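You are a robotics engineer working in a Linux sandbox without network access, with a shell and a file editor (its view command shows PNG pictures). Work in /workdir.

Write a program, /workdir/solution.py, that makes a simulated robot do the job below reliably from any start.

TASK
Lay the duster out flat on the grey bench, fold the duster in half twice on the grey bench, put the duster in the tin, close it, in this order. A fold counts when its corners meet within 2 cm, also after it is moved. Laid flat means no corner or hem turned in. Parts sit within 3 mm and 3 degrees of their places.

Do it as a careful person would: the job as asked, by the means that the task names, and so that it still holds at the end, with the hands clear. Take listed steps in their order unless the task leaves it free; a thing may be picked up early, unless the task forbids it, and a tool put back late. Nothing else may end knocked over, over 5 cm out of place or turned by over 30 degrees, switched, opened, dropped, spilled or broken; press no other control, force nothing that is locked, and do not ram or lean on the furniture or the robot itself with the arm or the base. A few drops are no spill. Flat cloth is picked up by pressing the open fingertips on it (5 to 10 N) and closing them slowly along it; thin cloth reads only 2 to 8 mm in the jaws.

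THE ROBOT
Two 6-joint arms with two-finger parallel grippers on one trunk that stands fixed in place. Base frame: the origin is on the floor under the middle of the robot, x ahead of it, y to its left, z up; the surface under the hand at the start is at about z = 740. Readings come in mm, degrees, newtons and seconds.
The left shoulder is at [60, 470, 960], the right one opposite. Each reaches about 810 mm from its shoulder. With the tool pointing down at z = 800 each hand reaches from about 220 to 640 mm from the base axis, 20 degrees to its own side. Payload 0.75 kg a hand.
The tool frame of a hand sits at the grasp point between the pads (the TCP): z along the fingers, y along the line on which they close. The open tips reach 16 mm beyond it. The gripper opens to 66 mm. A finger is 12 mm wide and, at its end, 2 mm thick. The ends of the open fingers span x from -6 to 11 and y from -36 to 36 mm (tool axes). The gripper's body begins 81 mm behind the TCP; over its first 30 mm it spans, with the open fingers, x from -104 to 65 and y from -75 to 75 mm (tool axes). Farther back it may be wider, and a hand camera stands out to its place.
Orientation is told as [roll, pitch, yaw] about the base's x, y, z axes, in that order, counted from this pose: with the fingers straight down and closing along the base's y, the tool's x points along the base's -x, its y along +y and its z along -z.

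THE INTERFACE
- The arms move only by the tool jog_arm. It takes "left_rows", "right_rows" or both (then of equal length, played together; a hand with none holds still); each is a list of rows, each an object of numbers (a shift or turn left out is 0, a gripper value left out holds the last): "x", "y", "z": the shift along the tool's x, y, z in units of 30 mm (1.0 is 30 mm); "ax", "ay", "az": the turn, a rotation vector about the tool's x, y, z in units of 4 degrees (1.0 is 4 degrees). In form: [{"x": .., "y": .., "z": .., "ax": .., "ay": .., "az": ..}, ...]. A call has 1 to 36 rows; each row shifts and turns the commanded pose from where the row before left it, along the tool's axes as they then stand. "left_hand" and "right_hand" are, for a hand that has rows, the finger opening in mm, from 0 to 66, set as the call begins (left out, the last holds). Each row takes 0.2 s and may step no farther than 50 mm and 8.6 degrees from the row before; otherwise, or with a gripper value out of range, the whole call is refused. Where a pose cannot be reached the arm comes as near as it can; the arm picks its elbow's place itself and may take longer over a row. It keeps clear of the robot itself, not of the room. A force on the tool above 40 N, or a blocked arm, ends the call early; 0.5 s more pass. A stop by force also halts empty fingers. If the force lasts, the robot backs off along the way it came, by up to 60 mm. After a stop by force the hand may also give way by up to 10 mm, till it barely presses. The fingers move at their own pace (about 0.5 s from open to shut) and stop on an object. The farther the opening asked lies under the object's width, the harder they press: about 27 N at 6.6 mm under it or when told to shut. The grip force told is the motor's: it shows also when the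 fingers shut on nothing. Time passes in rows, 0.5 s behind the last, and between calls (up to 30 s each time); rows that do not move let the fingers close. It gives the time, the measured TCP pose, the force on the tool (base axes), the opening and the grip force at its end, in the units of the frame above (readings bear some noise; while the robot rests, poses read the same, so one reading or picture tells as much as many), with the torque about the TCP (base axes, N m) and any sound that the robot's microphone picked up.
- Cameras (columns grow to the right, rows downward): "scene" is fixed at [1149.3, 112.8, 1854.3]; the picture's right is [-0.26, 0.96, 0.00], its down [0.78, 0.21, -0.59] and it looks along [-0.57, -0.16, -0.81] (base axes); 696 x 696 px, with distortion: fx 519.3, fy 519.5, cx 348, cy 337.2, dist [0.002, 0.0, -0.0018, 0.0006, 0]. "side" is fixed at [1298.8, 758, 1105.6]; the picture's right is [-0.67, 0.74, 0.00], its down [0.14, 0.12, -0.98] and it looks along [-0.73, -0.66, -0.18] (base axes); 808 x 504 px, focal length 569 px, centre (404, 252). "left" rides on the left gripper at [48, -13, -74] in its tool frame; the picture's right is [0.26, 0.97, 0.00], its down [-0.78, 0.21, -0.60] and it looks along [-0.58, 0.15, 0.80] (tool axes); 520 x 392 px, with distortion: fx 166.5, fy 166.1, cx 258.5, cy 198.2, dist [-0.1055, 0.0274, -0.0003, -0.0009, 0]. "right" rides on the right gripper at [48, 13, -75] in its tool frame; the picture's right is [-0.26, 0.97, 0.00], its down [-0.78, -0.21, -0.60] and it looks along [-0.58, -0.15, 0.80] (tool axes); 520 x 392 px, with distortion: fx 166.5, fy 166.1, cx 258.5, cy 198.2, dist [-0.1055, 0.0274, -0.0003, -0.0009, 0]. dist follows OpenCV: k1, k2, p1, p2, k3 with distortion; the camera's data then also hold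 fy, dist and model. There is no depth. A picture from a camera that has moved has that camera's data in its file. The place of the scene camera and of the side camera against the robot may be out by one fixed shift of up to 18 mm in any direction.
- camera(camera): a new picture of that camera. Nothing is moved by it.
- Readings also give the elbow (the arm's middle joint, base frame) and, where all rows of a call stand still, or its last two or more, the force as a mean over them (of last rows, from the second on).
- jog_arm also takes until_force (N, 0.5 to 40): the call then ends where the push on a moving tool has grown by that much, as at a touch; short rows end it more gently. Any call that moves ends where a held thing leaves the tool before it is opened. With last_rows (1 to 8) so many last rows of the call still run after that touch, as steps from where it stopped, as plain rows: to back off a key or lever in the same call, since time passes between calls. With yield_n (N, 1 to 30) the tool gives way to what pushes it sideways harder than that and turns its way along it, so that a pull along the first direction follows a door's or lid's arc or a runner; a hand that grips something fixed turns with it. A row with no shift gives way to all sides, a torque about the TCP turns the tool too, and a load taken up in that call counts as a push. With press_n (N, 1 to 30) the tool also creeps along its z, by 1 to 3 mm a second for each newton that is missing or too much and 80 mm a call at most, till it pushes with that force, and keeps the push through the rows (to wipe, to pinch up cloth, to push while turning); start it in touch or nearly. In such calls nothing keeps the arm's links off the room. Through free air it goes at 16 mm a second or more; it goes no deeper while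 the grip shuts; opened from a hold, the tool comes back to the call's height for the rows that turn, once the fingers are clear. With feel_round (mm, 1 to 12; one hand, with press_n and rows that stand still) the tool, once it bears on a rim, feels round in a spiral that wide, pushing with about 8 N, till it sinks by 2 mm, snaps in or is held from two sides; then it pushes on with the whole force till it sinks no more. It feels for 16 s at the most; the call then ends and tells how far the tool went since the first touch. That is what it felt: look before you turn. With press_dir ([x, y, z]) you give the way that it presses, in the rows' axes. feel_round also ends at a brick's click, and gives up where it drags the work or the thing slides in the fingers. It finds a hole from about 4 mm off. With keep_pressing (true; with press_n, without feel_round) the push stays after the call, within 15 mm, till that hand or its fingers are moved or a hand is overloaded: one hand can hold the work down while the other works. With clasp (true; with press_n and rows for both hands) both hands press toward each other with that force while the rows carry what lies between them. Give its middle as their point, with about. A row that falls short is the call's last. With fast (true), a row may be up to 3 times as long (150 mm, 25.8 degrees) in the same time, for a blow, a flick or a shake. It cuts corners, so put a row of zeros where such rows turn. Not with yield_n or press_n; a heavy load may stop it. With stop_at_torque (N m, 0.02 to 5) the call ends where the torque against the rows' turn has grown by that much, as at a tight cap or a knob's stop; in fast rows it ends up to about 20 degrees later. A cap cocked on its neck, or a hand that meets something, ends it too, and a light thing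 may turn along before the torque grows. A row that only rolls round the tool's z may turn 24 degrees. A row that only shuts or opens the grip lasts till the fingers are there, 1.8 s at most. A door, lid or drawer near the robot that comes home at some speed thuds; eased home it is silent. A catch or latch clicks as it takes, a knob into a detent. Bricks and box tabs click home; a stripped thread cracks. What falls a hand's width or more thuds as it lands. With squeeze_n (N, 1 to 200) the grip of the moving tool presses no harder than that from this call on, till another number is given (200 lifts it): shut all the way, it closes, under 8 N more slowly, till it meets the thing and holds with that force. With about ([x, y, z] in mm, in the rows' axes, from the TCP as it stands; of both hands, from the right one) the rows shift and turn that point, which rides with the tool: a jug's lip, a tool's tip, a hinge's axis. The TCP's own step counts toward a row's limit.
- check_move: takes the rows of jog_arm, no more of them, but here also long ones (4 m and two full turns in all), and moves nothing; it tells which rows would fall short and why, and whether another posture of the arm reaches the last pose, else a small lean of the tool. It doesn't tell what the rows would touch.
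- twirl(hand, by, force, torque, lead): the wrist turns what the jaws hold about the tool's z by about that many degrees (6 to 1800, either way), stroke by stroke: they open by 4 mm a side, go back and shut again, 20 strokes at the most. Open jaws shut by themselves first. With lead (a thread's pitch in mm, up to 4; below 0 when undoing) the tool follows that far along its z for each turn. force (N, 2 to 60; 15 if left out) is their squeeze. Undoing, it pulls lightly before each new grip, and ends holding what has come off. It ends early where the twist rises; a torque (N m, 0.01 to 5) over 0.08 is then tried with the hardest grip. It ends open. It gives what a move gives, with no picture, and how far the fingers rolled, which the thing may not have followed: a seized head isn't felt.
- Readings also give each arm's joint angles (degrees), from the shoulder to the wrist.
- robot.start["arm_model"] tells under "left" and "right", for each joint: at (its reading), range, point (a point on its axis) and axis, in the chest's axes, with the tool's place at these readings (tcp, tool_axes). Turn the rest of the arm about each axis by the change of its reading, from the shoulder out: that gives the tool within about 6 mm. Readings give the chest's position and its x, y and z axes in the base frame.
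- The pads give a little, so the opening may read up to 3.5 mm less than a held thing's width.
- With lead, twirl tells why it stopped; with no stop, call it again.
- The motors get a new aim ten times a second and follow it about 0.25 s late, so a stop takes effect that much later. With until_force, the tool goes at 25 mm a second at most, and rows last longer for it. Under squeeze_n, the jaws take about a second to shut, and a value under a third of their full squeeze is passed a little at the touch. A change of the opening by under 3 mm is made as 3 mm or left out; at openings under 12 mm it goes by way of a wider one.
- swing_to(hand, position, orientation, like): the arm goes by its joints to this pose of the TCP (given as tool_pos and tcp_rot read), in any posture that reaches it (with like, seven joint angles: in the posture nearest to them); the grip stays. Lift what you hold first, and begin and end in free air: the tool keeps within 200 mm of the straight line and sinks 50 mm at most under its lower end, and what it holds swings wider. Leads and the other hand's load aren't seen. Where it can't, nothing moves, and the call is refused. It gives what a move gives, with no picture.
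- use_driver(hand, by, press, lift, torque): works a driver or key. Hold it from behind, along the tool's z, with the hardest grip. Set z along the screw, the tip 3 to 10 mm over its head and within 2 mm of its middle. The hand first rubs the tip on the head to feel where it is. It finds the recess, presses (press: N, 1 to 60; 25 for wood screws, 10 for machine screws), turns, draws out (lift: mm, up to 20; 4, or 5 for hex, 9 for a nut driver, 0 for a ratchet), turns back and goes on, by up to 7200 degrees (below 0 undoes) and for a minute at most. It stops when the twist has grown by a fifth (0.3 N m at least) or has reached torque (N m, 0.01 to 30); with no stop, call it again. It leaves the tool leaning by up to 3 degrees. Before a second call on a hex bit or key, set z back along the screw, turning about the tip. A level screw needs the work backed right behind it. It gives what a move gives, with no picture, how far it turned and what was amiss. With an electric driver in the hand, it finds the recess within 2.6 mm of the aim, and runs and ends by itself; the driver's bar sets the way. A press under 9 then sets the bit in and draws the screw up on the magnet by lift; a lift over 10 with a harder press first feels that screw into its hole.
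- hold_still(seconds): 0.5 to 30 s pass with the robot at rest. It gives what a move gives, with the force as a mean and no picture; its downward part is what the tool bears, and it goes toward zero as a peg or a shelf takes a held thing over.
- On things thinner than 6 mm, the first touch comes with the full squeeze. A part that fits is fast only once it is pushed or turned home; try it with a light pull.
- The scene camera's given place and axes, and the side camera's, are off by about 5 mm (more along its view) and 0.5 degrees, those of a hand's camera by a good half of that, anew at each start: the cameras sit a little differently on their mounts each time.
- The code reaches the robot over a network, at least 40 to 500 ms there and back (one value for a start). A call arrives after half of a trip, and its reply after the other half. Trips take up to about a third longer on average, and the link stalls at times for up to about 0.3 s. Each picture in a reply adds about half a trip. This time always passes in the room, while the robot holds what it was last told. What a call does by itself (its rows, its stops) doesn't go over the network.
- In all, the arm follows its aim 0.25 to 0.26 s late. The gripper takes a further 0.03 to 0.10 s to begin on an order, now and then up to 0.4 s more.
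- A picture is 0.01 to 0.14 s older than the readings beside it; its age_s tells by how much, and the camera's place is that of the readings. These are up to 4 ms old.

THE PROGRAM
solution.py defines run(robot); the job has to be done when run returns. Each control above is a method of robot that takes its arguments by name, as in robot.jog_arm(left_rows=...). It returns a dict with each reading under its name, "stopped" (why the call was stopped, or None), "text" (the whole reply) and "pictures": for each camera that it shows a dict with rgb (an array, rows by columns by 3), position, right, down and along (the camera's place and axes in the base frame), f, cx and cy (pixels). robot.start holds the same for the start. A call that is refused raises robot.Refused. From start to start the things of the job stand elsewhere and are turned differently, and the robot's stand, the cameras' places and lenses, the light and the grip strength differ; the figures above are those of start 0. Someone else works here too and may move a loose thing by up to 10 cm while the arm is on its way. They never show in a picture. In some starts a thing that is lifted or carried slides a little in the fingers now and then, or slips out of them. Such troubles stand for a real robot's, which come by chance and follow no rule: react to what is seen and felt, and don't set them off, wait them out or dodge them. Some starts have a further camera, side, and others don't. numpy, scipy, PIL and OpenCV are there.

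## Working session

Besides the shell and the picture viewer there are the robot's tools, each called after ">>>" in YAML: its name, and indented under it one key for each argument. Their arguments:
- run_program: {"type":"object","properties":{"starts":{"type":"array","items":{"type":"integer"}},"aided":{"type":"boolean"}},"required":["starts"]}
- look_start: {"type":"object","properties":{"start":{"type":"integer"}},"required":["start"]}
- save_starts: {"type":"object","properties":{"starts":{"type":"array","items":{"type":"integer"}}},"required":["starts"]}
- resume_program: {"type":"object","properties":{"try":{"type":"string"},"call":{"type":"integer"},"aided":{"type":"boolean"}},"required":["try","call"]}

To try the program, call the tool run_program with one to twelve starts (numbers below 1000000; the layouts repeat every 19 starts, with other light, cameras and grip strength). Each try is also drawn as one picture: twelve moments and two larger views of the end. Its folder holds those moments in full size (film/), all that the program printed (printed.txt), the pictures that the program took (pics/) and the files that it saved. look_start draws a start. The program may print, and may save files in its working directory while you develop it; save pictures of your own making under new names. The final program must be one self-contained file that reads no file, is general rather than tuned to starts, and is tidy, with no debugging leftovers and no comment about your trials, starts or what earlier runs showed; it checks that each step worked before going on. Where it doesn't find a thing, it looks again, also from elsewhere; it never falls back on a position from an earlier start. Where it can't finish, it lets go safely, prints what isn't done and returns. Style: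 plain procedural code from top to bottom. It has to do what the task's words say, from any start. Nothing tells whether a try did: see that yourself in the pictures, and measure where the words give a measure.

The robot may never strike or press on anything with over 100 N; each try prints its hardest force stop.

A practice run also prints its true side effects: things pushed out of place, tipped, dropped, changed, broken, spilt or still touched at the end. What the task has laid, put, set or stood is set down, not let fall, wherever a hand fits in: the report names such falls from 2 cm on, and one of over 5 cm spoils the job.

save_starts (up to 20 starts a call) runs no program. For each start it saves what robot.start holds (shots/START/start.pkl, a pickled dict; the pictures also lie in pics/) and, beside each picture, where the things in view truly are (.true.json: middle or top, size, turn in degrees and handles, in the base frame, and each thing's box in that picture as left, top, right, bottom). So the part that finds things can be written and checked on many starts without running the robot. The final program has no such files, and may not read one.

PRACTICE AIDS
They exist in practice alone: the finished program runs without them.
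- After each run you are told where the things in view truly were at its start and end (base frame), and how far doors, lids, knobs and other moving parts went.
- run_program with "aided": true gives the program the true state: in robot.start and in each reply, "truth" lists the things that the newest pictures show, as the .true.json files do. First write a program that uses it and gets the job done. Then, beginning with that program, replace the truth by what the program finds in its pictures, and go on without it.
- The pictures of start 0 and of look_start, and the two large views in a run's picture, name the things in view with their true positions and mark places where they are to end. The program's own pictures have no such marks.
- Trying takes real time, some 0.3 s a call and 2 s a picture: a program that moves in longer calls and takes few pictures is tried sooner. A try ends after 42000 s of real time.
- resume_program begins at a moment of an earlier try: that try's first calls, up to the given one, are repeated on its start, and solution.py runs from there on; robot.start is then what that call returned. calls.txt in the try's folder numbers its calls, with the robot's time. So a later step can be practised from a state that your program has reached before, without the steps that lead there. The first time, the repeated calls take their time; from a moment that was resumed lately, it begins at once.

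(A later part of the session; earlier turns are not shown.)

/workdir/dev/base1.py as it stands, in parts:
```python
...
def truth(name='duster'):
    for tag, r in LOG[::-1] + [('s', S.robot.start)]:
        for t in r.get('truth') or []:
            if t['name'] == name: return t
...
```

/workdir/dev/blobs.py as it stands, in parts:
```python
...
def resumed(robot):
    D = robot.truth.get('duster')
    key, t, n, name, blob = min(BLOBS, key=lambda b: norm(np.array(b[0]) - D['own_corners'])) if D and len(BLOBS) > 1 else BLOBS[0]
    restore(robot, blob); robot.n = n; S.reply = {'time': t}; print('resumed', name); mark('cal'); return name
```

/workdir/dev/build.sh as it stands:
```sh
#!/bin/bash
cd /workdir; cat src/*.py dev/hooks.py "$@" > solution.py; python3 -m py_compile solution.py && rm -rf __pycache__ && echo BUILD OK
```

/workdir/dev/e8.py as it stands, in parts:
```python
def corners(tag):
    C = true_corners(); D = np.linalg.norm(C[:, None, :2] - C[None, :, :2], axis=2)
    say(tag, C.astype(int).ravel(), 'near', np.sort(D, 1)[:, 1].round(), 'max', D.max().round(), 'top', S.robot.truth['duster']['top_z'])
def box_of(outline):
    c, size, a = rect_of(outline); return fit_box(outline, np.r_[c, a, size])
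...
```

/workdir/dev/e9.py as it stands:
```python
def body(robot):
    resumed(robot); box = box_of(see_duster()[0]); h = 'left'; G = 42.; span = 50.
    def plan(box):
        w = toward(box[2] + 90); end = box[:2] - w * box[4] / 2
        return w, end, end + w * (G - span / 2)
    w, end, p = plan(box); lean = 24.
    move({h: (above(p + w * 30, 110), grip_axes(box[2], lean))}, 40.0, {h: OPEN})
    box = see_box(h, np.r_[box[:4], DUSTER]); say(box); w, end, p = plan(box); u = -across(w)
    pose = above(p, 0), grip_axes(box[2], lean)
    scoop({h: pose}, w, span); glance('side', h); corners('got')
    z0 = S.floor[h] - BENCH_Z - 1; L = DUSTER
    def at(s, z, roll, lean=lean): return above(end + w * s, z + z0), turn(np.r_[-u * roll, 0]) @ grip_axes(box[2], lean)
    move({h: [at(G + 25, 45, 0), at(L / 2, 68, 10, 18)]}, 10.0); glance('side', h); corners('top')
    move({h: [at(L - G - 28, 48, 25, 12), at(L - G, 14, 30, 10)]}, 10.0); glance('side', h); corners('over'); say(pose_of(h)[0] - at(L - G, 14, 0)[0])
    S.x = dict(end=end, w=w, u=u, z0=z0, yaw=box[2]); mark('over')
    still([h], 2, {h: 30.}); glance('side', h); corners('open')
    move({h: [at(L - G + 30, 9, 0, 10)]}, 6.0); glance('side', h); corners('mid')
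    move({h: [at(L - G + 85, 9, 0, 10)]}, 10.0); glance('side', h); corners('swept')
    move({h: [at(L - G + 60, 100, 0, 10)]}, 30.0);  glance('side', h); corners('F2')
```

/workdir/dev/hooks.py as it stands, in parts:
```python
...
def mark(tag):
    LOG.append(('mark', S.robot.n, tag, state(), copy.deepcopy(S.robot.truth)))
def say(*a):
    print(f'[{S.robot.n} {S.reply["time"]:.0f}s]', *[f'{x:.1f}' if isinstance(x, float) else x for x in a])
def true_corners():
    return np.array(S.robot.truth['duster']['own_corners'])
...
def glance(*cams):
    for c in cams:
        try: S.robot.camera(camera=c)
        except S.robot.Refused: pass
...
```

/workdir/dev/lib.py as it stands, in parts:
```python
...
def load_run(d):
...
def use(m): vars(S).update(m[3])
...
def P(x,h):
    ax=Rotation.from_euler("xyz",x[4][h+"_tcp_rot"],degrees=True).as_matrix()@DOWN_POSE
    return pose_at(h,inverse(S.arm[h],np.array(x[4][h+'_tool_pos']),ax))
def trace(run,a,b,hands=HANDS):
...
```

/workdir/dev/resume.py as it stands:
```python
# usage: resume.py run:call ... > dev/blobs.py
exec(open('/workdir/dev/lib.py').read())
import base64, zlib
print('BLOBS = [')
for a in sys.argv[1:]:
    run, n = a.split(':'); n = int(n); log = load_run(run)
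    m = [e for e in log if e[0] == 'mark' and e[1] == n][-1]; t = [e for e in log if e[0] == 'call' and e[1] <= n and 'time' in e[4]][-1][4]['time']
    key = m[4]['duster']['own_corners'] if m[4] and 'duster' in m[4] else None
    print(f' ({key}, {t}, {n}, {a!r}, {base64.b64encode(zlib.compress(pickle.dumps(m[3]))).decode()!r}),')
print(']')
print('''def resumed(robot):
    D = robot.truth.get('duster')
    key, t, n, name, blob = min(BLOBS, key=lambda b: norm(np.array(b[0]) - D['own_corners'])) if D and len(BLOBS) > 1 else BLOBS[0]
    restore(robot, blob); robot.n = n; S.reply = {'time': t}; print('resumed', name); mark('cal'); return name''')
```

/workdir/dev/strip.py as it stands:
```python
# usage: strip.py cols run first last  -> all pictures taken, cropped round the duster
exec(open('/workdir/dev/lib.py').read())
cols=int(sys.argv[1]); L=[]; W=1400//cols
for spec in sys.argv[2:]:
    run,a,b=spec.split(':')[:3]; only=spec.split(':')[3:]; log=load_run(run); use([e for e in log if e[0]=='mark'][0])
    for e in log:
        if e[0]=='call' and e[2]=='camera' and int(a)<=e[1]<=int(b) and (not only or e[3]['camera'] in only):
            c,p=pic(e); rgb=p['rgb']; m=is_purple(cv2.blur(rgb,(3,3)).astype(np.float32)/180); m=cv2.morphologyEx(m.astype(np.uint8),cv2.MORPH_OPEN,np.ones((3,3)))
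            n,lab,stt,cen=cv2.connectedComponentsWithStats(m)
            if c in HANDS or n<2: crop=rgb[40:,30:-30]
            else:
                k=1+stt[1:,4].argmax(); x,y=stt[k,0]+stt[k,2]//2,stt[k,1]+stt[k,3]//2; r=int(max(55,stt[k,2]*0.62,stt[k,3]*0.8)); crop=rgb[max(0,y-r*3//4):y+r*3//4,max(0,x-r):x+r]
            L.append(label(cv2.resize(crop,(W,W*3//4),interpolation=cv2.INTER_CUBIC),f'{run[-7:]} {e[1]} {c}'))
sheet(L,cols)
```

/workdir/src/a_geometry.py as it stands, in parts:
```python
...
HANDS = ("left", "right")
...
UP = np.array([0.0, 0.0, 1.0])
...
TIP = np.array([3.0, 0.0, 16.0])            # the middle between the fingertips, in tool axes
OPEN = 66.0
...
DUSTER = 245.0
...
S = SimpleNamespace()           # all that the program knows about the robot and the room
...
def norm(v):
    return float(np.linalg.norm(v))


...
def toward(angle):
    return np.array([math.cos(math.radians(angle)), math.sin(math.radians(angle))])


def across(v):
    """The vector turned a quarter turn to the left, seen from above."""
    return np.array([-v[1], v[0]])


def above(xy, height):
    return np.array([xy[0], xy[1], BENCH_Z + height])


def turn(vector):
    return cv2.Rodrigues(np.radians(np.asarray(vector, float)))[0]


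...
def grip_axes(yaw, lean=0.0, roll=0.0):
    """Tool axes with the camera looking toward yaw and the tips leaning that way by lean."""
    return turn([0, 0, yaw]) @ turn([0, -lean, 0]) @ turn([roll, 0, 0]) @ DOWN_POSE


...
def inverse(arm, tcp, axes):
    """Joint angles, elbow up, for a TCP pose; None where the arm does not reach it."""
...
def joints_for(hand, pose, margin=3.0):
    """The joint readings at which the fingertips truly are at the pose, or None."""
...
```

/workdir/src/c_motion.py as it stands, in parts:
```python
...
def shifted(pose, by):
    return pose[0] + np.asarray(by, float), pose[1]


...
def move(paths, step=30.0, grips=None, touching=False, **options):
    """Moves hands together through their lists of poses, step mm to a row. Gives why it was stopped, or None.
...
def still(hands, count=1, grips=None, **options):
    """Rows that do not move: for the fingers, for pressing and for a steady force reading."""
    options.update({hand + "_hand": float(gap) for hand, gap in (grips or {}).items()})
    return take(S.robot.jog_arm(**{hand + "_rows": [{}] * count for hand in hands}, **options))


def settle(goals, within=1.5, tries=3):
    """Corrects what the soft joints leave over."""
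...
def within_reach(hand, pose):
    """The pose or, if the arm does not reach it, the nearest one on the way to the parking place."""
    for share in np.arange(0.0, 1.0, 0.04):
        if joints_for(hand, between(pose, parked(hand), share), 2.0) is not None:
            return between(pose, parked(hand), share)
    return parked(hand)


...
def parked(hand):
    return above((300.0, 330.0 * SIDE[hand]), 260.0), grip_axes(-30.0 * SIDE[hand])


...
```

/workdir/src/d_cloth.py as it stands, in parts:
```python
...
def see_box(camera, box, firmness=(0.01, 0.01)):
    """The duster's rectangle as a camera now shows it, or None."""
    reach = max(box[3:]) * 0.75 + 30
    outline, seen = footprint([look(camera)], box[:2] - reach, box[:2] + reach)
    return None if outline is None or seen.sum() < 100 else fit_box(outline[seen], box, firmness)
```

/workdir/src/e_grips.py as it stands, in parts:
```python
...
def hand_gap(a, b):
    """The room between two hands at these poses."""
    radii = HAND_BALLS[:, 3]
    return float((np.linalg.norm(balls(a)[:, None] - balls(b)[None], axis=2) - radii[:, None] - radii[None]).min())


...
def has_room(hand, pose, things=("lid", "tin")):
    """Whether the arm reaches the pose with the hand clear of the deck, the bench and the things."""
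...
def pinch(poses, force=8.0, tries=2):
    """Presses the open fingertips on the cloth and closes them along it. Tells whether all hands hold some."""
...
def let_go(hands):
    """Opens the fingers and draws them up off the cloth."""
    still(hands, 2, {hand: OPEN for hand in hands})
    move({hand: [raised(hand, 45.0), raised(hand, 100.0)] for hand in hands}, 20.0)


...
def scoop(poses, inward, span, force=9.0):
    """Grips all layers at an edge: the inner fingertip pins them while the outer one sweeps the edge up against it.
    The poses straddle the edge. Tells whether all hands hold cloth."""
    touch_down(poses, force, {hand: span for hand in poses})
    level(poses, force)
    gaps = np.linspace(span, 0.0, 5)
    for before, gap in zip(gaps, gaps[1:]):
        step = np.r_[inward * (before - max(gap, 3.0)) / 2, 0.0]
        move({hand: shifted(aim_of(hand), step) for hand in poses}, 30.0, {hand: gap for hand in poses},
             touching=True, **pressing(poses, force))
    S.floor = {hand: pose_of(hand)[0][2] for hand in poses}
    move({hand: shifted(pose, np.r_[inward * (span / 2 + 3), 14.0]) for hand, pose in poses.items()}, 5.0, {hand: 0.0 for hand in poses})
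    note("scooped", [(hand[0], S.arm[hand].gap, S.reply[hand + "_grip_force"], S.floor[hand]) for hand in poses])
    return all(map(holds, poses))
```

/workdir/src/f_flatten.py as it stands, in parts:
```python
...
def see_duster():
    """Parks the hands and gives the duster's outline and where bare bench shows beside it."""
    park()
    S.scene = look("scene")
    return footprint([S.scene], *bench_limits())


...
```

```bash
cd /workdir && python3 - <<'E'
exec(open('/workdir/dev/lib.py').read())
log=load_run('017_start13'); use([e for e in log if e[0]=='mark'][0]); print(S.arm['left'].limits.T)
for roll in (0,10,20,30,40):
  for lean in (10,0,-10,-20):
    ax=turn([-roll,0,0])@grip_axes(2,lean); q=inverse(S.arm['left'],np.array([328,122,756.])-ax@TIP,ax); print(roll,lean,q[3:],end=' | ')
  print()
trace('017_start13',189,205,['left'])
E
python3 dev/strip.py 3 017_start13:187:206
```

```text
[[-175. -104.    2. -175. -105. -175.]
 [ 175.   70.  178.  175.  126.  175.]]
0 10 [-13.2  40.   68. ] | 0 0 [ 0.1 47.7 54. ] | 0 -10 [ 9.2 57.3 44.9] | 0 -20 [15.7 67.7 39.1] | 
10 10 [-5.  26.7 60.3] | 10 0 [11.2 36.4 42.2] | 10 -10 [19.6 47.8 32.8] | 10 -20 [24.6 59.7 27.6] | 
20 10 [18.9 14.7 36.1] | 20 0 [31.3 27.7 20.8] | 20 -10 [34.5 41.  15.5] | 20 -20 [35.8 54.  13.2] | 
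30 10 [ 85.7  12.4 -31.7] | 30 0 [ 62.1  25.1 -12.1] | 30 -10 [53.5 38.4 -6.3] | 30 -20 [48.8 51.6 -3.5] | 
40 10 [120.1  23.8 -67.8] | 40 0 [ 89.5  30.6 -42.3] | 40 -10 [ 72.   41.1 -28.4] | 40 -20 [ 61.7  52.8 -20.5] | 
189 267s l [337.  -63.1   9.3] yaw2 z[23.1  0.9] F0 g49.9  
190 268s l [334.3 -65.    8.7] yaw2 z[23.5  0.8] F-2 g49.9  
191 269s l [332.4 -65.5   3.7] yaw2 z[23.2  0.3] F3 g50.2  
192 271s l [332.7 -66.1   3.4] yaw2 z[23.6  0.2] F11 g50.5  
193 272s l [333.7 -68.    3.5] yaw1 z[23.6  0.8] F8 g50.5  
194 273s l [334.4 -68.8   3.1] yaw1 z[23.6  1.2] F9 g50.5  
195 274s l [334.3 -68.8   2.9] yaw1 z[23.6  1.7] F9 g50.2  
196 275s l [333.7 -66.7   3.1] yaw1 z[23.9  0.9] F6 g36.9  
197 276s l [333.3 -61.9   3.5] yaw1 z[24.2  0.5] F7 g24.2  
198 278s l [333.  -57.1   3.4] yaw1 z[24.2  0.2] F7 g12.4  
199 279s l [332.5 -54.2   3.4] yaw1 z[24.2  0.1] F8 g1.9  
200 280s l [330.2 -44.2   3.6] yaw1 z[23.9 -0.9] F4 g1.9  
201 cam side [[396, 162, 742], [395, 163, 741], [374, -78, 741], [385, -74, 751]]
202 cam left [[396, 162, 742], [395, 163, 741], [374, -78, 741], [385, -74, 751]]
203 284s l [330.2  47.1  62.3] yaw5 z[17.1 -7.3] F-1 g1.9  
204 cam side [[408, 172, 742], [408, 173, 741], [379, 13, 797], [392, 27, 804]]
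205 cam left [[408, 172, 742], [408, 173, 741], [379, 13, 797], [392, 27, 804]]
```

View /workdir/pics/m.png

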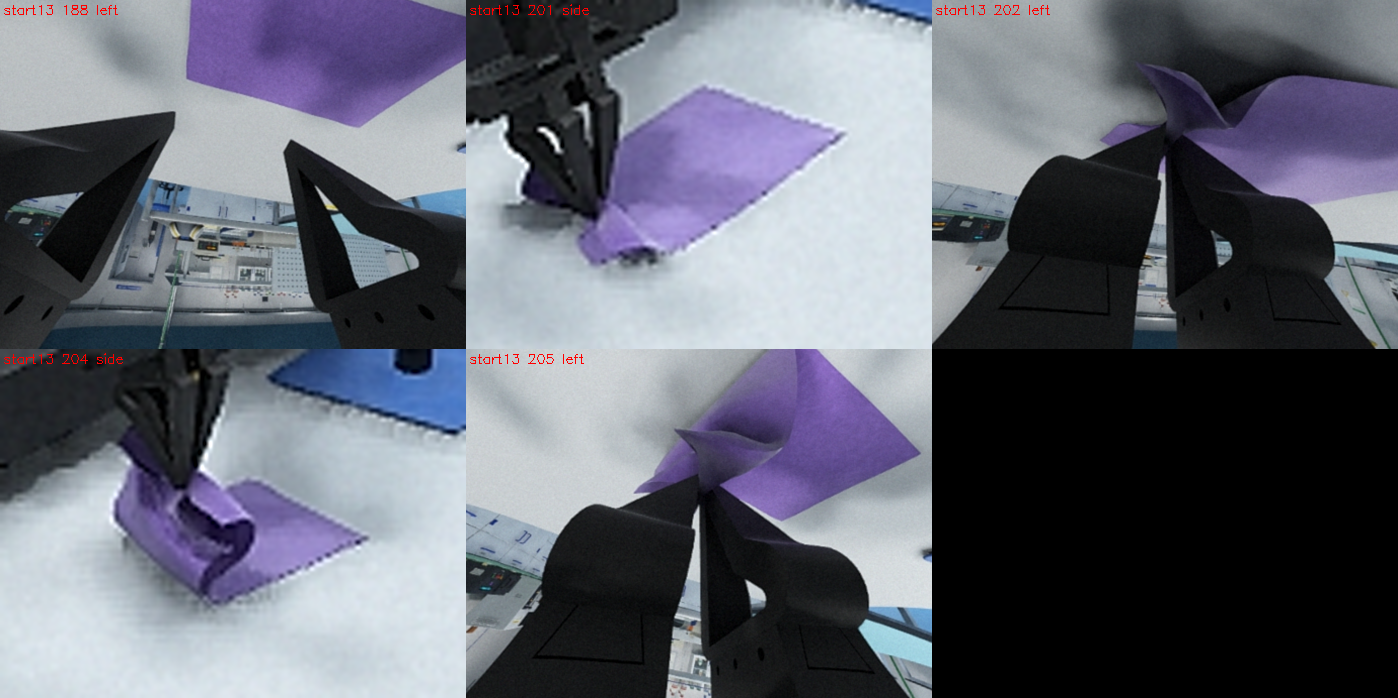

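```bash
cd /workdir && sed -i 's|np.r_\[inward \* (span / 2 + 3), 14.0\]|np.r_[inward * (span / 2 + 3), 28.0]|' src/e_grips.py && python3 - <<'E'
s=open('dev/e9.py').read()
s=s.replace("at(L / 2, 68, 10, 18)","at(L / 2, 68, 0)").replace("at(L - G - 28, 48, 25, 12), at(L - G, 14, 30, 10)","at(L - G - 28, 48, 5), at(L - G, 14, 8)").replace(", 0, 10)",", 0, 20)")
open('dev/e9.py','w').write(s)
E
dev/build.sh dev/blobs.py dev/e5.py dev/e8.py dev/e9.py
```

```text
BUILD OK
```

>>> resume_program:
  try: "016_start13"
  call: 185
  aided: true

```text
start 13: the program ran to its end; ended at 299 s after 37 calls; force stops 0; side effects: none; picture: runs/018_start13/film.png
truly, at the start (base frame, mm): duster middle [273.0, -1.0, 755.0], its own corners [[196.0, 92.0, 754.0], [280.0, 30.0, 741.0], [334.0, -120.0, 741.0], [377.0, 8.0, 741.0]], 39% lying open; grey bench top [480.0, 10.0, 740.0], turned -90.0 degrees; box top [281.0, -322.0, 744.0], turned -177.0 degrees; tin middle [281.0, -322.0, 762.0], turned -177.0 degrees; blue lid middle [282.0, 264.0, 757.0], turned -85.0 degrees
truly, at the end (base frame, mm): duster middle [347.0, 101.0, 747.0], its own corners [[397.0, 163.0, 741.0], [397.0, 164.0, 741.0], [419.0, 70.0, 744.0], [366.0, 172.0, 763.0]], 30% lying open; grey bench top [480.0, 10.0, 740.0], turned -90.0 degrees; box top [281.0, -322.0, 744.0], turned -177.0 degrees; tin middle [281.0, -322.0, 762.0], turned -177.0 degrees; blue lid middle [277.0, 424.0, 757.0], turned -85.0 degrees
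resumed 016_start13:185
[188 265s] [330.1  39.3   1.8 121.7 241.5]
[202 283s] scooped [('l', 1.9, 26.9, np.float64(743.5469394860487))]
[204 283s] got [398 161 741 397 164 741 394 -77 745 371 -57 770] near [ 3.  3. 30. 30.] max 241.0 top 783.0
[207 287s] top [398 163 741 397 164 741 408   3 741 368  23 840] near [ 1.  1. 45. 45.] max 161.0 top 848.0
[210 290s] over [398 163 741 397 164 741 416  68 742 354 100 792] near [ 1.  1. 70. 70.] max 98.0 top 802.0
[210 290s] [-0.4 -3.   6. ]
[213 292s] open [398 163 741 397 164 741 417  71 741 367 100 777] near [ 1.  1. 58. 58.] max 95.0 top 778.0
[216 294s] mid [397 163 741 397 164 741 418  70 741 367 170 763] near [ 1.  1. 95. 31.] max 112.0 top 769.0
[219 297s] swept [397 163 741 397 164 741 419  70 744 366 172 763] near [ 1.  1. 96. 32.] max 115.0 top 770.0
[222 298s] F2 [397 163 741 397 164 741 419  70 744 366 172 763] near [ 1.  1. 96. 32.] max 115.0 top 770.0
wall 381
```

```bash
cd /workdir && python3 dev/strip.py 4 018_start13:200:230
```

```text
(no output)
```

View /workdir/pics/m.png

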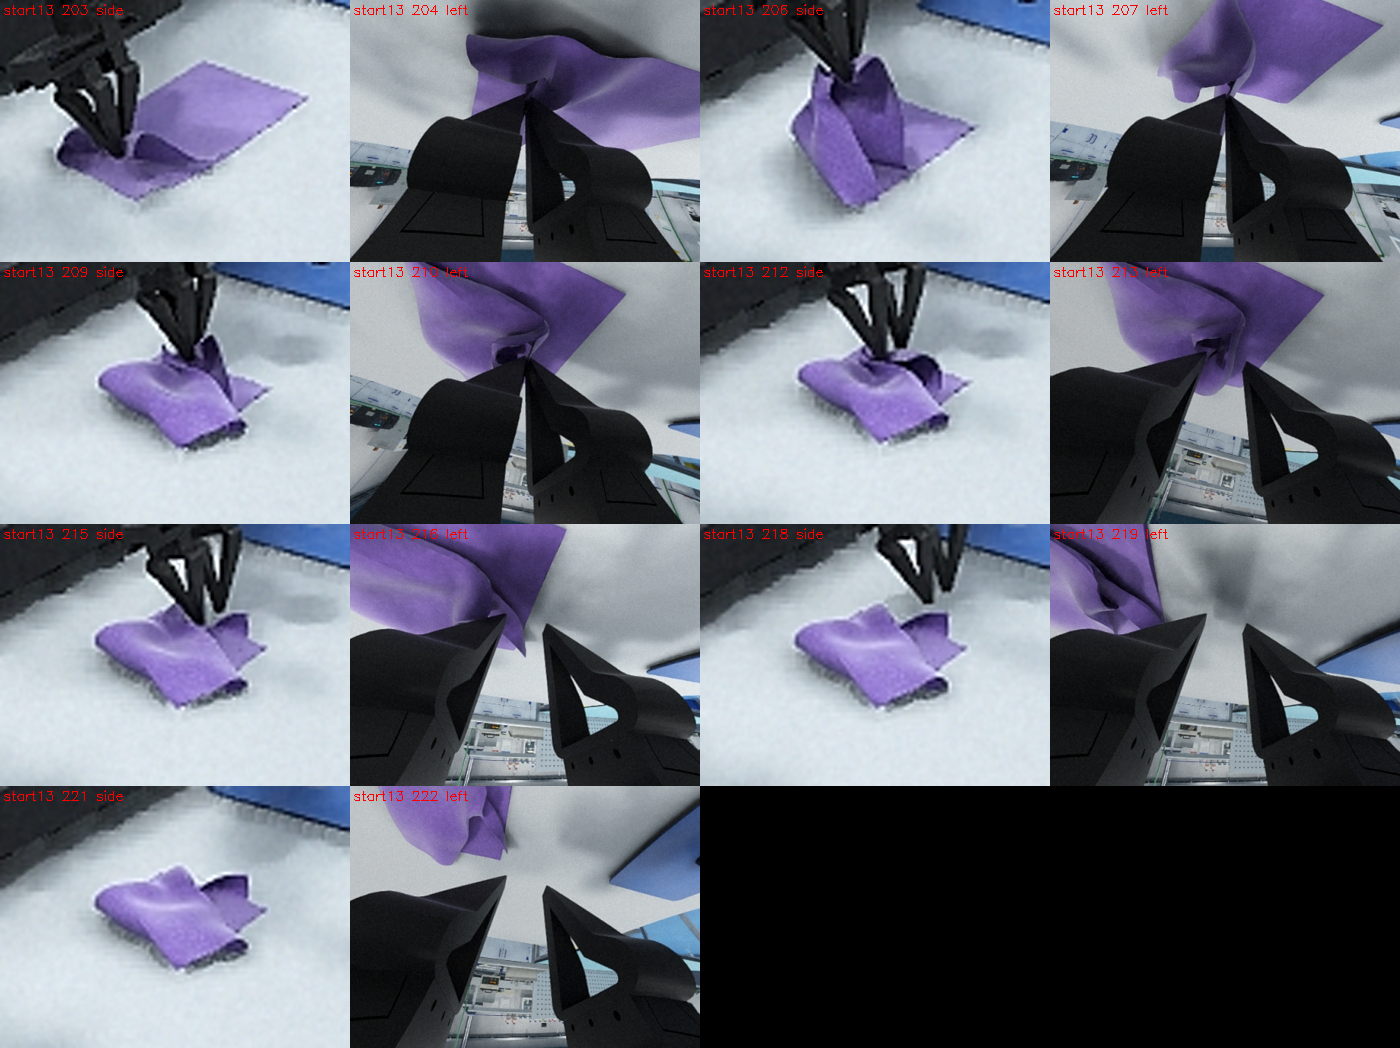

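```bash
cd /workdir && cat > dev/e9.py <<'E'
def body(robot):
    resumed(robot); box = box_of(see_duster()[0]); h = 'left'
    move({h: (above(box[:2] + [-20, 0], 110), grip_axes(box[2], 0))}, 40.0, {h: OPEN})
    box = see_box(h, np.r_[box[:4], DUSTER]); say(box); u = toward(box[2]); S.x = box; mark('seen')
    pose = above(box[:2] + u * OFF, 0), grip_axes(box[2], 0)
    pinch({h: pose}, FORCE, 1); glance('side', h); corners('got'); mark('got')
    move({h: shifted(pose, 45 * UP)}, 10.0); glance('side', h); corners('45'); mark('45')
    move({h: shifted(pose, 80 * UP)}, 10.0); glance('side', h); corners('80')
E
echo "OFF, FORCE = 0., 24." > dev/v.py; dev/build.sh dev/blobs.py dev/e5.py dev/e8.py dev/e9.py dev/v.py
```

```text
BUILD OK
```

>>> resume_program:
  try: "016_start13"
  call: 185
  aided: true

```text
start 13: the program ran to its end; ended at 280 s after 17 calls; force stops 0; side effects: lens cloth is still touched; picture: runs/019_start13/film.png
truly, at the start (base frame, mm): duster middle [273.0, -1.0, 755.0], its own corners [[196.0, 92.0, 754.0], [280.0, 30.0, 741.0], [334.0, -120.0, 741.0], [377.0, 8.0, 741.0]], 39% lying open; grey bench top [480.0, 10.0, 740.0], turned -90.0 degrees; box top [281.0, -322.0, 744.0], turned -177.0 degrees; tin middle [281.0, -322.0, 762.0], turned -177.0 degrees; blue lid middle [282.0, 264.0, 757.0], turned -85.0 degrees
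truly, at the end (base frame, mm): duster middle [348.0, 42.0, 767.0], its own corners [[410.0, 83.0, 741.0], [373.0, 158.0, 741.0], [386.0, -77.0, 744.0], [409.0, 0.0, 742.0]], 38% lying open; grey bench top [480.0, 10.0, 740.0], turned -90.0 degrees; box top [281.0, -322.0, 744.0], turned -177.0 degrees; tin middle [281.0, -322.0, 762.0], turned -177.0 degrees; blue lid middle [277.0, 424.0, 757.0], turned -85.0 degrees
resumed 016_start13:185
[188 265s] [330.9  38.2   1.5 122.4 243.5]
[194 275s] pinch [('l', 1.9, 26.9)]
[196 275s] got [399 142 741 386 162 741 403 -81 741 408 -59 742] near [24. 24. 23. 23.] max 244.0 top 773.0
[199 277s] 45 [403 131 742 386 162 741 396 -80 743 409 -32 742] near [35. 35. 50. 50.] max 242.0 top 805.0
[202 279s] 80 [410  83 741 373 158 741 386 -77 744 409   0 742] near [83. 84. 80. 80.] max 235.0 top 838.0
wall 224
```

```bash
cd /workdir && echo "OFF, FORCE = -58., 9." > dev/v.py; dev/build.sh dev/blobs.py dev/e5.py dev/e8.py dev/e9.py dev/v.py
```

```text
BUILD OK
```

>>> resume_program:
  try: "016_start13"
  call: 185
  aided: true

```text
start 13: the program ran to its end; ended at 285 s after 22 calls; force stops 0; side effects: lens cloth is still touched; picture: runs/020_start13/film.png
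truly, at the start (base frame, mm): duster middle [273.0, -1.0, 755.0], its own corners [[196.0, 92.0, 754.0], [280.0, 30.0, 741.0], [334.0, -120.0, 741.0], [377.0, 8.0, 741.0]], 39% lying open; grey bench top [480.0, 10.0, 740.0], turned -90.0 degrees; box top [281.0, -322.0, 744.0], turned -177.0 degrees; tin middle [281.0, -322.0, 762.0], turned -177.0 degrees; blue lid middle [282.0, 264.0, 757.0], turned -85.0 degrees
truly, at the end (base frame, mm): duster middle [316.0, 42.0, 766.0], its own corners [[337.0, 146.0, 742.0], [335.0, 145.0, 741.0], [346.0, -63.0, 741.0], [343.0, -64.0, 741.0]], 35% lying open; grey bench top [480.0, 10.0, 740.0], turned -90.0 degrees; box top [281.0, -322.0, 744.0], turned -177.0 degrees; tin middle [281.0, -322.0, 762.0], turned -177.0 degrees; blue lid middle [277.0, 424.0, 757.0], turned -85.0 degrees
resumed 016_start13:185
[188 265s] [330.8  38.2   1.6 122.5 243.5]
[199 280s] pinch [('l', 1.9, 19.2)]
[201 280s] got [372 164 742 374 166 741 380 -78 741 378 -79 742] near [3. 3. 2. 2.] max 245.0 top 754.0
[204 282s] 45 [362 163 742 364 164 741 365 -76 741 363 -76 741] near [2. 2. 2. 2.] max 240.0 top 795.0
[207 284s] 80 [337 146 742 335 145 741 346 -63 741 343 -64 741] near [2. 2. 3. 3.] max 210.0 top 834.0
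wall 294
```

```bash
cd /workdir && python3 dev/strip.py 4 019_start13:190:230 020_start13:190:230
```

```text
(no output)
```

View /workdir/pics/m.png

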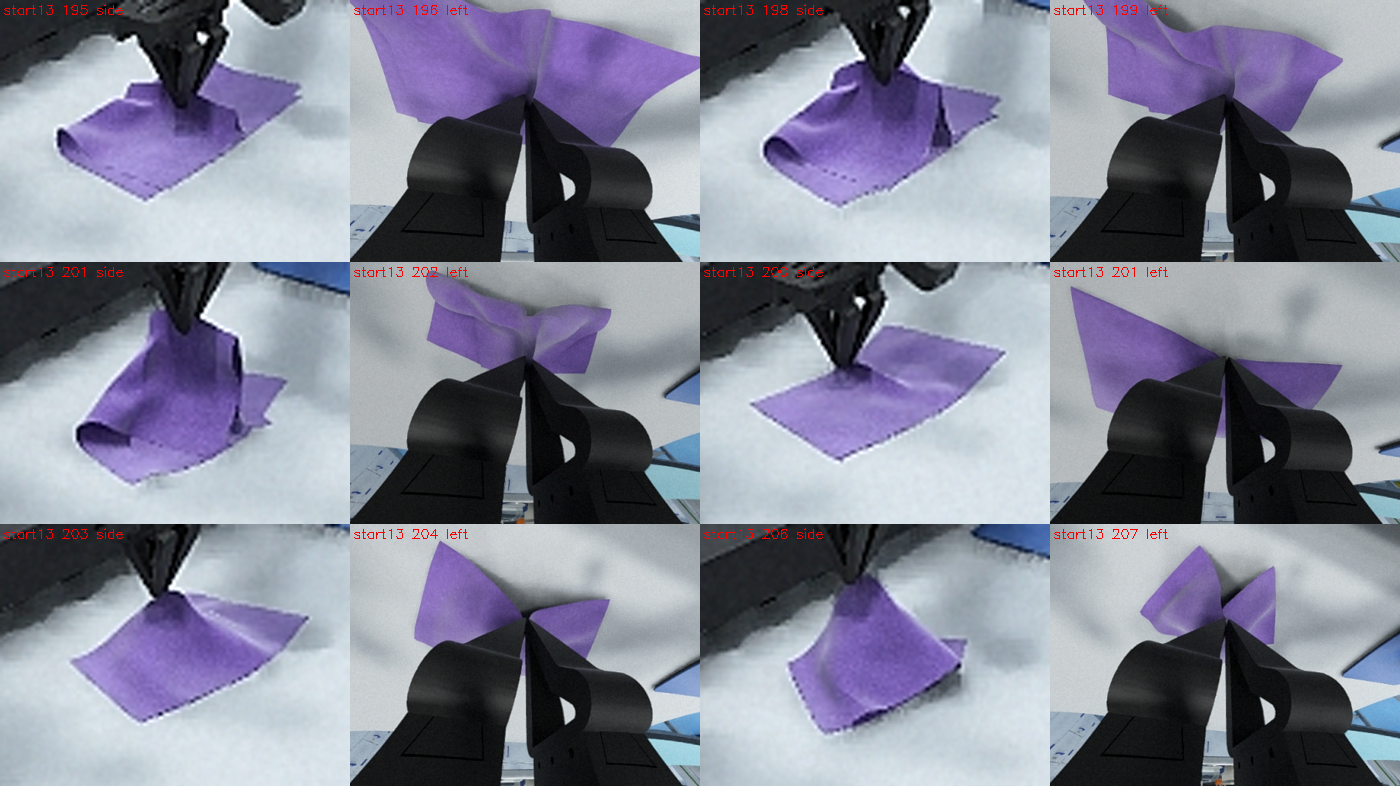

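```bash
cd /workdir && python3 dev/resume.py 020_start13:204 > dev/blobs.py; cat > dev/e9.py <<'E'
def body(robot):
    resumed(robot); h = 'left'; box = S.x; u = toward(box[2]); v = across(u)
    pose = above(box[:2] - u * 58, 0), grip_axes(box[2], 0)
    def at(a, s, z): return shifted(pose, np.r_[u * a + v * s, z])
    move({h: [at(10, 0, 80), at(40, 0, 120)]}, 12.0); glance('side', h); corners('120')
    move({h: at(60, 0, 155)}, 12.0); glance('side', h); corners('155'); mark('155')
    move({h: at(60, 0, 185)}, 12.0); glance('side', 'scene'); corners('185'); mark('185')
    move({h: [at(60, 20, 160), at(60, 90, 100)]}, 12.0); glance('side', h); corners('100')
    move({h: [at(60, 150, 40), at(60, 185, 8)]}, 12.0); glance('side', h); corners('8')
    let_go([h]); glance('side', h); corners('F2')
E
dev/build.sh dev/blobs.py dev/e5.py dev/e8.py dev/e9.py
```

```text
BUILD OK
```

>>> resume_program:
  try: "020_start13"
  call: 204
  aided: true

```text
start 13: the program ran to its end; ended at 300 s after 19 calls; force stops 0; side effects: none; picture: runs/021_start13/film.png
truly, at the start (base frame, mm): duster middle [273.0, -1.0, 755.0], its own corners [[196.0, 92.0, 754.0], [280.0, 30.0, 741.0], [334.0, -120.0, 741.0], [377.0, 8.0, 741.0]], 39% lying open; grey bench top [480.0, 10.0, 740.0], turned -90.0 degrees; box top [281.0, -322.0, 744.0], turned -177.0 degrees; tin middle [281.0, -322.0, 762.0], turned -177.0 degrees; blue lid middle [282.0, 264.0, 757.0], turned -85.0 degrees
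truly, at the end (base frame, mm): duster middle [372.0, 164.0, 752.0], its own corners [[382.0, 122.0, 741.0], [388.0, 95.0, 741.0], [428.0, 102.0, 741.0], [426.0, 99.0, 741.0]], 25% lying open; grey bench top [480.0, 10.0, 740.0], turned -90.0 degrees; box top [281.0, -322.0, 744.0], turned -177.0 degrees; tin middle [281.0, -322.0, 762.0], turned -177.0 degrees; blue lid middle [277.0, 424.0, 757.0], turned -85.0 degrees
resumed 020_start13:204
[207 285s] 120 [351 106 741 347 107 741 360 -23 741 361 -28 741] near [4. 4. 5. 5.] max 136.0 top 874.0
[210 287s] 155 [379  73 762 383  71 750 391   8 759 390   6 759] near [4. 4. 2. 2.] max 68.0 top 912.0
[213 289s] 185 [381  69 786 385  68 773 391   4 783 390   1 783] near [4. 4. 3. 3.] max 69.0 top 935.0
[216 292s] 100 [377 118 740 393  96 741 388  50 741 389  44 741] near [27. 27.  6.  6.] max 75.0 top 855.0
[219 296s] 8 [375 133 741 377 108 741 416 114 741 414 111 741] near [25. 25.  4.  4.] max 45.0 top 770.0
[223 300s] F2 [382 122 741 388  95 741 428 102 741 426  99 741] near [28. 28.  4.  4.] max 50.0 top 773.0
wall 229
```

```bash
cd /workdir && python3 dev/strip.py 4 021_start13:205:240
```

```text
(no output)
```

View /workdir/pics/m.png

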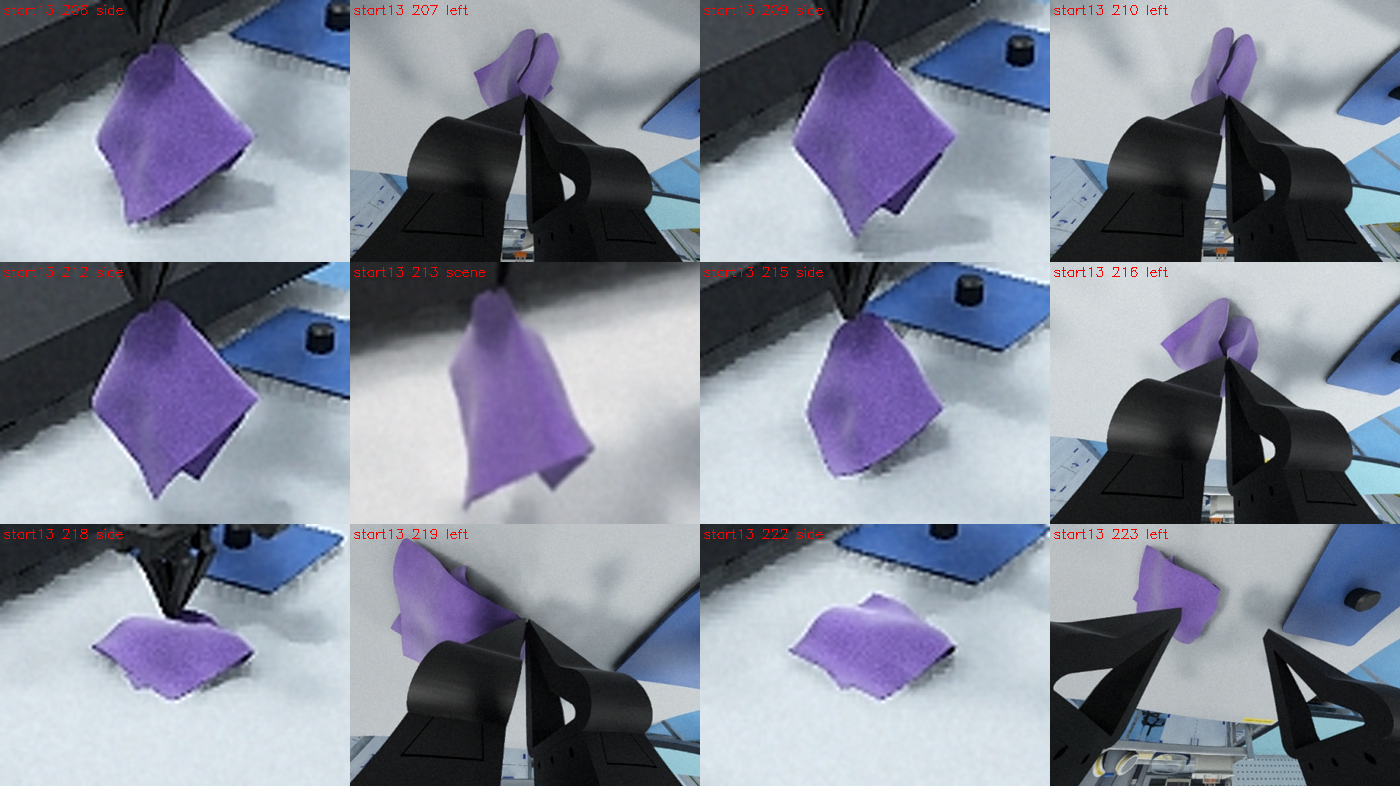

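```bash
cd /workdir && python3 - <<'E'
exec(open('/workdir/dev/lib.py').read())
log=load_run('021_start13'); use([e for e in log if e[0]=='mark'][0])
for az in (-60,-90):
  d=toward(az); M=np.array([330,30.])
  for l1 in (12,24,34):
    p1=above(M,165),grip_axes(az,l1); out=[]
    for l2 in (20,30,40,50):
      for along in (55,):
        s=np.r_[d*math.cos(math.radians(30)),-0.5]; n=np.r_[d*0.5,math.cos(math.radians(30))]
        g=p1[0]+8*UP+s*along-n*24
        p2=g,grip_axes(az,-l2); q=joints_for('right',p2)
        out.append(f"{l2}: gap {hand_gap(p1,p2):.0f} q {None if q is None else q[3:].round()}")
    print(az,l1,joints_for('left',p1)[3:].round(),' | '.join(out))
print([has_room('left',(above((x,40),0),grip_axes(0,24))) for x in (240,260,280)])
# shape of the hanging cloth seen by side and scene cameras, on the plane through the hand
for n in (212,):
    e=[x for x in log if x[0]=='call' and x[1]==n][0]; j=[x for x in log if x[0]=='call' and x[1]==n-1][0]; tip=P(j,'left')[0]; print(tip, S.x)
E
```

```text
-60 12 [ 1. 61. -5.] 20: gap -31 q [ 22.  63. 101.] | 30: gap -3 q [34. 59. 91.] | 40: gap 15 q [47. 58. 80.] | 50: gap 30 q [59. 60. 69.]
-60 24 [ 2. 42. -6.] 20: gap -8 q [ 22.  63. 101.] | 30: gap 9 q [34. 59. 91.] | 40: gap 25 q [47. 58. 80.] | 50: gap 37 q [59. 60. 69.]
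-60 34 [ 3. 26. -7.] 20: gap 0 q [ 22.  63. 101.] | 30: gap 17 q [34. 59. 91.] | 40: gap 33 q [47. 58. 80.] | 50: gap 41 q [59. 60. 69.]
-90 12 [  8.  64. -40.] 20: gap -31 q [ 16.  46. 134.] | 30: gap -3 q [ 31.  35. 120.] | 40: gap 15 q [54. 28. 97.] | 50: gap 30 q [82. 28. 68.]
-90 24 [ 20.  49. -50.] 20: gap -8 q [ 16.  46. 134.] | 30: gap 9 q [ 31.  35. 120.] | 40: gap 25 q [54. 28. 97.] | 50: gap 37 q [82. 28. 68.]
-90 34 [ 35.  39. -65.] 20: gap 0 q [ 16.  46. 134.] | 30: gap 17 q [ 31.  35. 120.] | 40: gap 33 q [54. 28. 97.] | 50: gap 41 q [82. 28. 68.]
[np.False_, np.False_, np.False_]
[333.7  38.3 921.8] [330.8  38.2   1.6 122.5 243.5]
```

```bash
cd /workdir && python3 dev/resume.py 021_start13:210 > dev/blobs.py; cat > dev/e9.py <<'E'
def body(robot):
    resumed(robot); az = -60.; d = toward(az); M = np.array([330, 30.])
    p1 = above(M, 168), grip_axes(az, 18)
    s = np.r_[d * math.cos(math.radians(30)), -0.5]; n = np.r_[d * 0.5, math.cos(math.radians(30))]
    p2 = p1[0] + 8 * UP + s * 55 - n * 24, grip_axes(az, -38)
    back = lambda p, by: shifted(p, -by * p[1][:, 2])
    move({'left': p1, 'right': back(p2, 120)}, 20.0, {'right': OPEN}); move({'right': back(p2, 55)}, 20.0); settle({'left': p1, 'right': back(p2, 55)})
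    glance('side', 'scene', 'right', 'left'); corners('hang'); mark('pre')
    move({'right': p2}, 12.0); settle({'right': p2}); glance('side', 'right')
    still(['right'], 2, {'right': 0.}); say(S.arm['right'].gap); glance('side', 'right'); corners('both'); mark('both')
    still(['left'], 2, {'left': 40.}); move({'left': [back(p1, 50), parked('left')]}, 30.0); glance('side'); corners('one'); mark('one')
    L = 98.; at = lambda s, z: (above((340, 110 - s), z), grip_axes(0, 0))
    move({'right': within_reach('right', at(20, L + 25))}, 20.0); glance('side', 'scene'); corners('turned')
    move({'right': [at(100, L - 15), at(170, 28), at(190, 8)]}, 14.0); glance('side'); corners('laid'); mark('laid')
    let_go(['right']); glance('side', 'right', 'scene'); corners('F2')
E
dev/build.sh dev/blobs.py dev/e5.py dev/e8.py dev/e9.py
```

```text
BUILD OK
```

>>> resume_program:
  try: "021_start13"
  call: 210
  aided: true

```text
start 13: the program ran to its end; ended at 319 s after 31 calls; force stops 0; side effects: none; picture: runs/022_start13/film.png
truly, at the start (base frame, mm): duster middle [273.0, -1.0, 755.0], its own corners [[196.0, 92.0, 754.0], [280.0, 30.0, 741.0], [334.0, -120.0, 741.0], [377.0, 8.0, 741.0]], 39% lying open; grey bench top [480.0, 10.0, 740.0], turned -90.0 degrees; box top [281.0, -322.0, 744.0], turned -177.0 degrees; tin middle [281.0, -322.0, 762.0], turned -177.0 degrees; blue lid middle [282.0, 264.0, 757.0], turned -85.0 degrees
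truly, at the end (base frame, mm): duster middle [348.0, -59.0, 746.0], its own corners [[407.0, -10.0, 741.0], [404.0, 10.0, 741.0], [390.0, 5.0, 741.0], [411.0, -24.0, 741.0]], 28% lying open; grey bench top [480.0, 10.0, 740.0], turned -90.0 degrees; box top [281.0, -322.0, 744.0], turned -177.0 degrees; tin middle [281.0, -322.0, 762.0], turned -177.0 degrees; blue lid middle [277.0, 424.0, 757.0], turned -85.0 degrees
resumed 021_start13:210
[219 295s] hang [392   5 780 380   9 762 347  -9 765 352 -25 775] near [13. 13. 17. 17.] max 50.0 top 928.0
[226 303s] 2.5
[228 303s] both [372  -5 779 360   4 761 340  17 764 351 -22 777] near [15. 15. 24. 27.] max 41.0 top 929.0
[231 307s] one [371  -5 780 358   2 762 336  14 765 347 -24 779] near [15. 15. 25. 28.] max 40.0 top 925.0
[234 311s] turned [393  75 822 402  61 799 387  33 790 411  24 824] near [17. 17. 26. 26.] max 54.0 top 943.0
[236 315s] laid [405 -10 741 403  10 741 390   5 741 411 -24 741] near [15. 14. 14. 15.] max 36.0 top 807.0
[241 318s] F2 [407 -10 741 404  10 741 390   5 741 411 -24 741] near [15. 15. 15. 15.] max 36.0 top 781.0
wall 367
```

```bash
cd /workdir && python3 dev/strip.py 4 022_start13:211:260
```

```text
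(no output)
```

View /workdir/pics/m.png

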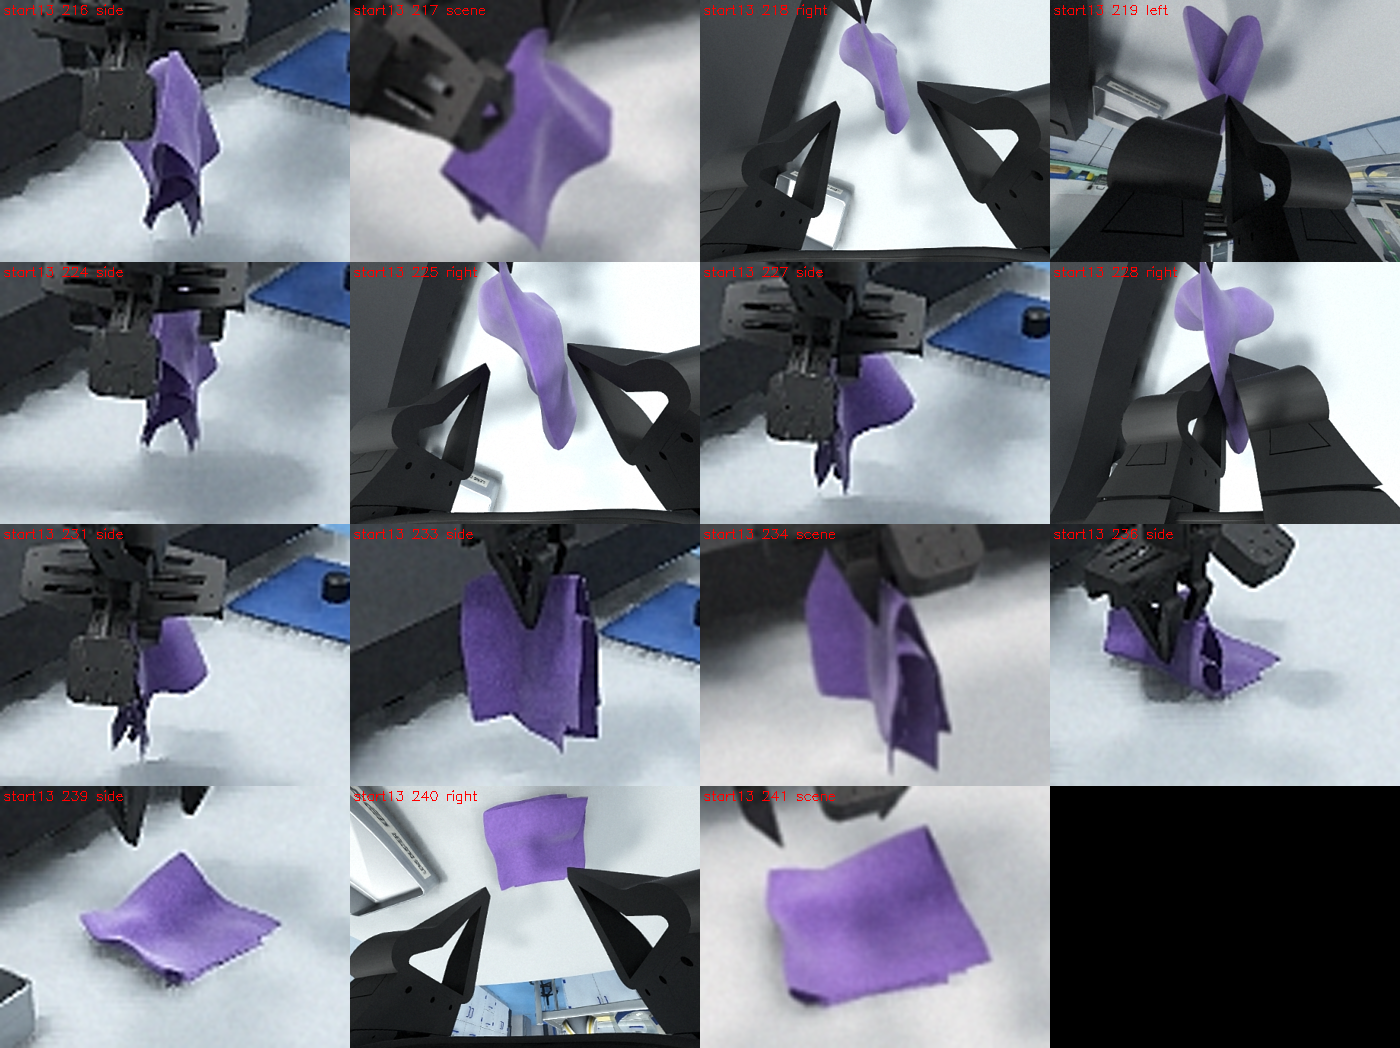

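```bash
cd /workdir && cat > dev/e9.py <<'E'
def corners(tag):
    C = true_corners(); D = np.linalg.norm(C[:, None] - C[None], axis=2)
    say(tag, C.astype(int).ravel(), 'pairs', D[[0, 2, 0, 1], [1, 3, 3, 2]].round(), 'max', D.max().round(), 'top', S.robot.truth['duster']['top_z'])
def body(robot):
    resumed(robot); az = -90.; d = toward(az); M = np.array([370, 50.]); SL = 42.
    p1 = above(M, 175), grip_axes(az, -12)
    cs, sn = toward(SL); s = np.r_[d * cs, -sn]; n = np.r_[d * sn, cs]
    p2 = p1[0] + 8 * UP + s * 98 - n * 26, grip_axes(az, -58)
    back = lambda p, by: shifted(p, -by * p[1][:, 2]); say('gap', hand_gap(p1, p2))
    move({'left': p1, 'right': back(p2, 120)}, 20.0, {'right': OPEN}); glance('scene'); move({'right': back(p2, 55)}, 20.0); settle({'left': p1, 'right': back(p2, 55)})
    glance('side', 'right'); corners('hang'); mark('pre')
    move({'right': p2}, 12.0); settle({'right': p2}); glance('side', 'right')
    still(['right'], 2, {'right': 0.}); say(S.arm['right'].gap); glance('side', 'right'); corners('both'); mark('both')
    r = p2[0] - p1[0]; W = norm(r); L = 105.
    def at(s, z, tilt):
        a = above(M - [s, 0], z); b = a + W * np.r_[d * toward(tilt)[0], -toward(tilt)[1]]
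        return dict(left=(a, grip_axes(az, 20)), right=(b, grip_axes(az, -28)))
    way = [at(-60, L + 45, 25), at(-80, L + 20, 10), at(0, L - 10, 10), at(70, 34, 6), at(90, 8, 0)]; say('gap', hand_gap(*way[-1].values()), W)
    move({h: [p[h] for p in way[:2]] for h in HANDS}, 14.0); glance('side', 'scene'); corners('level')
    move({h: [p[h] for p in way[2:]] for h in HANDS}, 14.0); glance('side'); corners('laid'); mark('laid')
    let_go(HANDS); glance('side', 'right', 'scene'); corners('F2')
E
dev/build.sh dev/blobs.py dev/e5.py dev/e8.py dev/e9.py; python3 - <<'E'
exec(open('/workdir/dev/lib.py').read())
log=load_run('021_start13'); use([e for e in log if e[0]=='mark'][0])
az = -90.; d = toward(az); M = np.array([370, 50.]); SL = 42.
p1 = above(M, 175), grip_axes(az, -12)
cs, sn = toward(SL); s = np.r_[d * cs, -sn]; n = np.r_[d * sn, cs]
p2 = p1[0] + 8 * UP + s * 98 - n * 26, grip_axes(az, -58)
back = lambda p, by: shifted(p, -by * p[1][:, 2]); print('gap', hand_gap(p1, p2), [joints_for('right',back(p2,b)) for b in (0,55,120)], joints_for('left',p1))
W=norm(p2[0]-p1[0]); L=105
def at(s, z, tilt):
        a = above(M - [s, 0], z); b = a + W * np.r_[d * toward(tilt)[0], -toward(tilt)[1]]
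        return dict(left=(a, grip_axes(az, 20)), right=(b, grip_axes(az, -28)))
way = [at(-60, L + 45, 25), at(-80, L + 20, 10), at(0, L - 10, 10), at(70, 34, 6), at(90, 8, 0)]
for p in way: print(round(hand_gap(*p.values())), [has_room(h,p[h]) for h in HANDS])
E
```

```text
BUILD OK
gap 38.150379001940266 [array([ 41.7,  34. , 104.4,  98.2,  36.1,  48.4]), array([ 36.6,  26.1, 111.9,  93.6,  39.4,  49.4]), array([ 29.5,  17.3, 118.3,  86.2,  44.3,  52.5])] [ 55.3  46.7  42.2  -5.9 100.2 -37.6]
43 [True, True]
32 [True, True]
32 [True, True]
28 [True, True]
24 [True, True]
```

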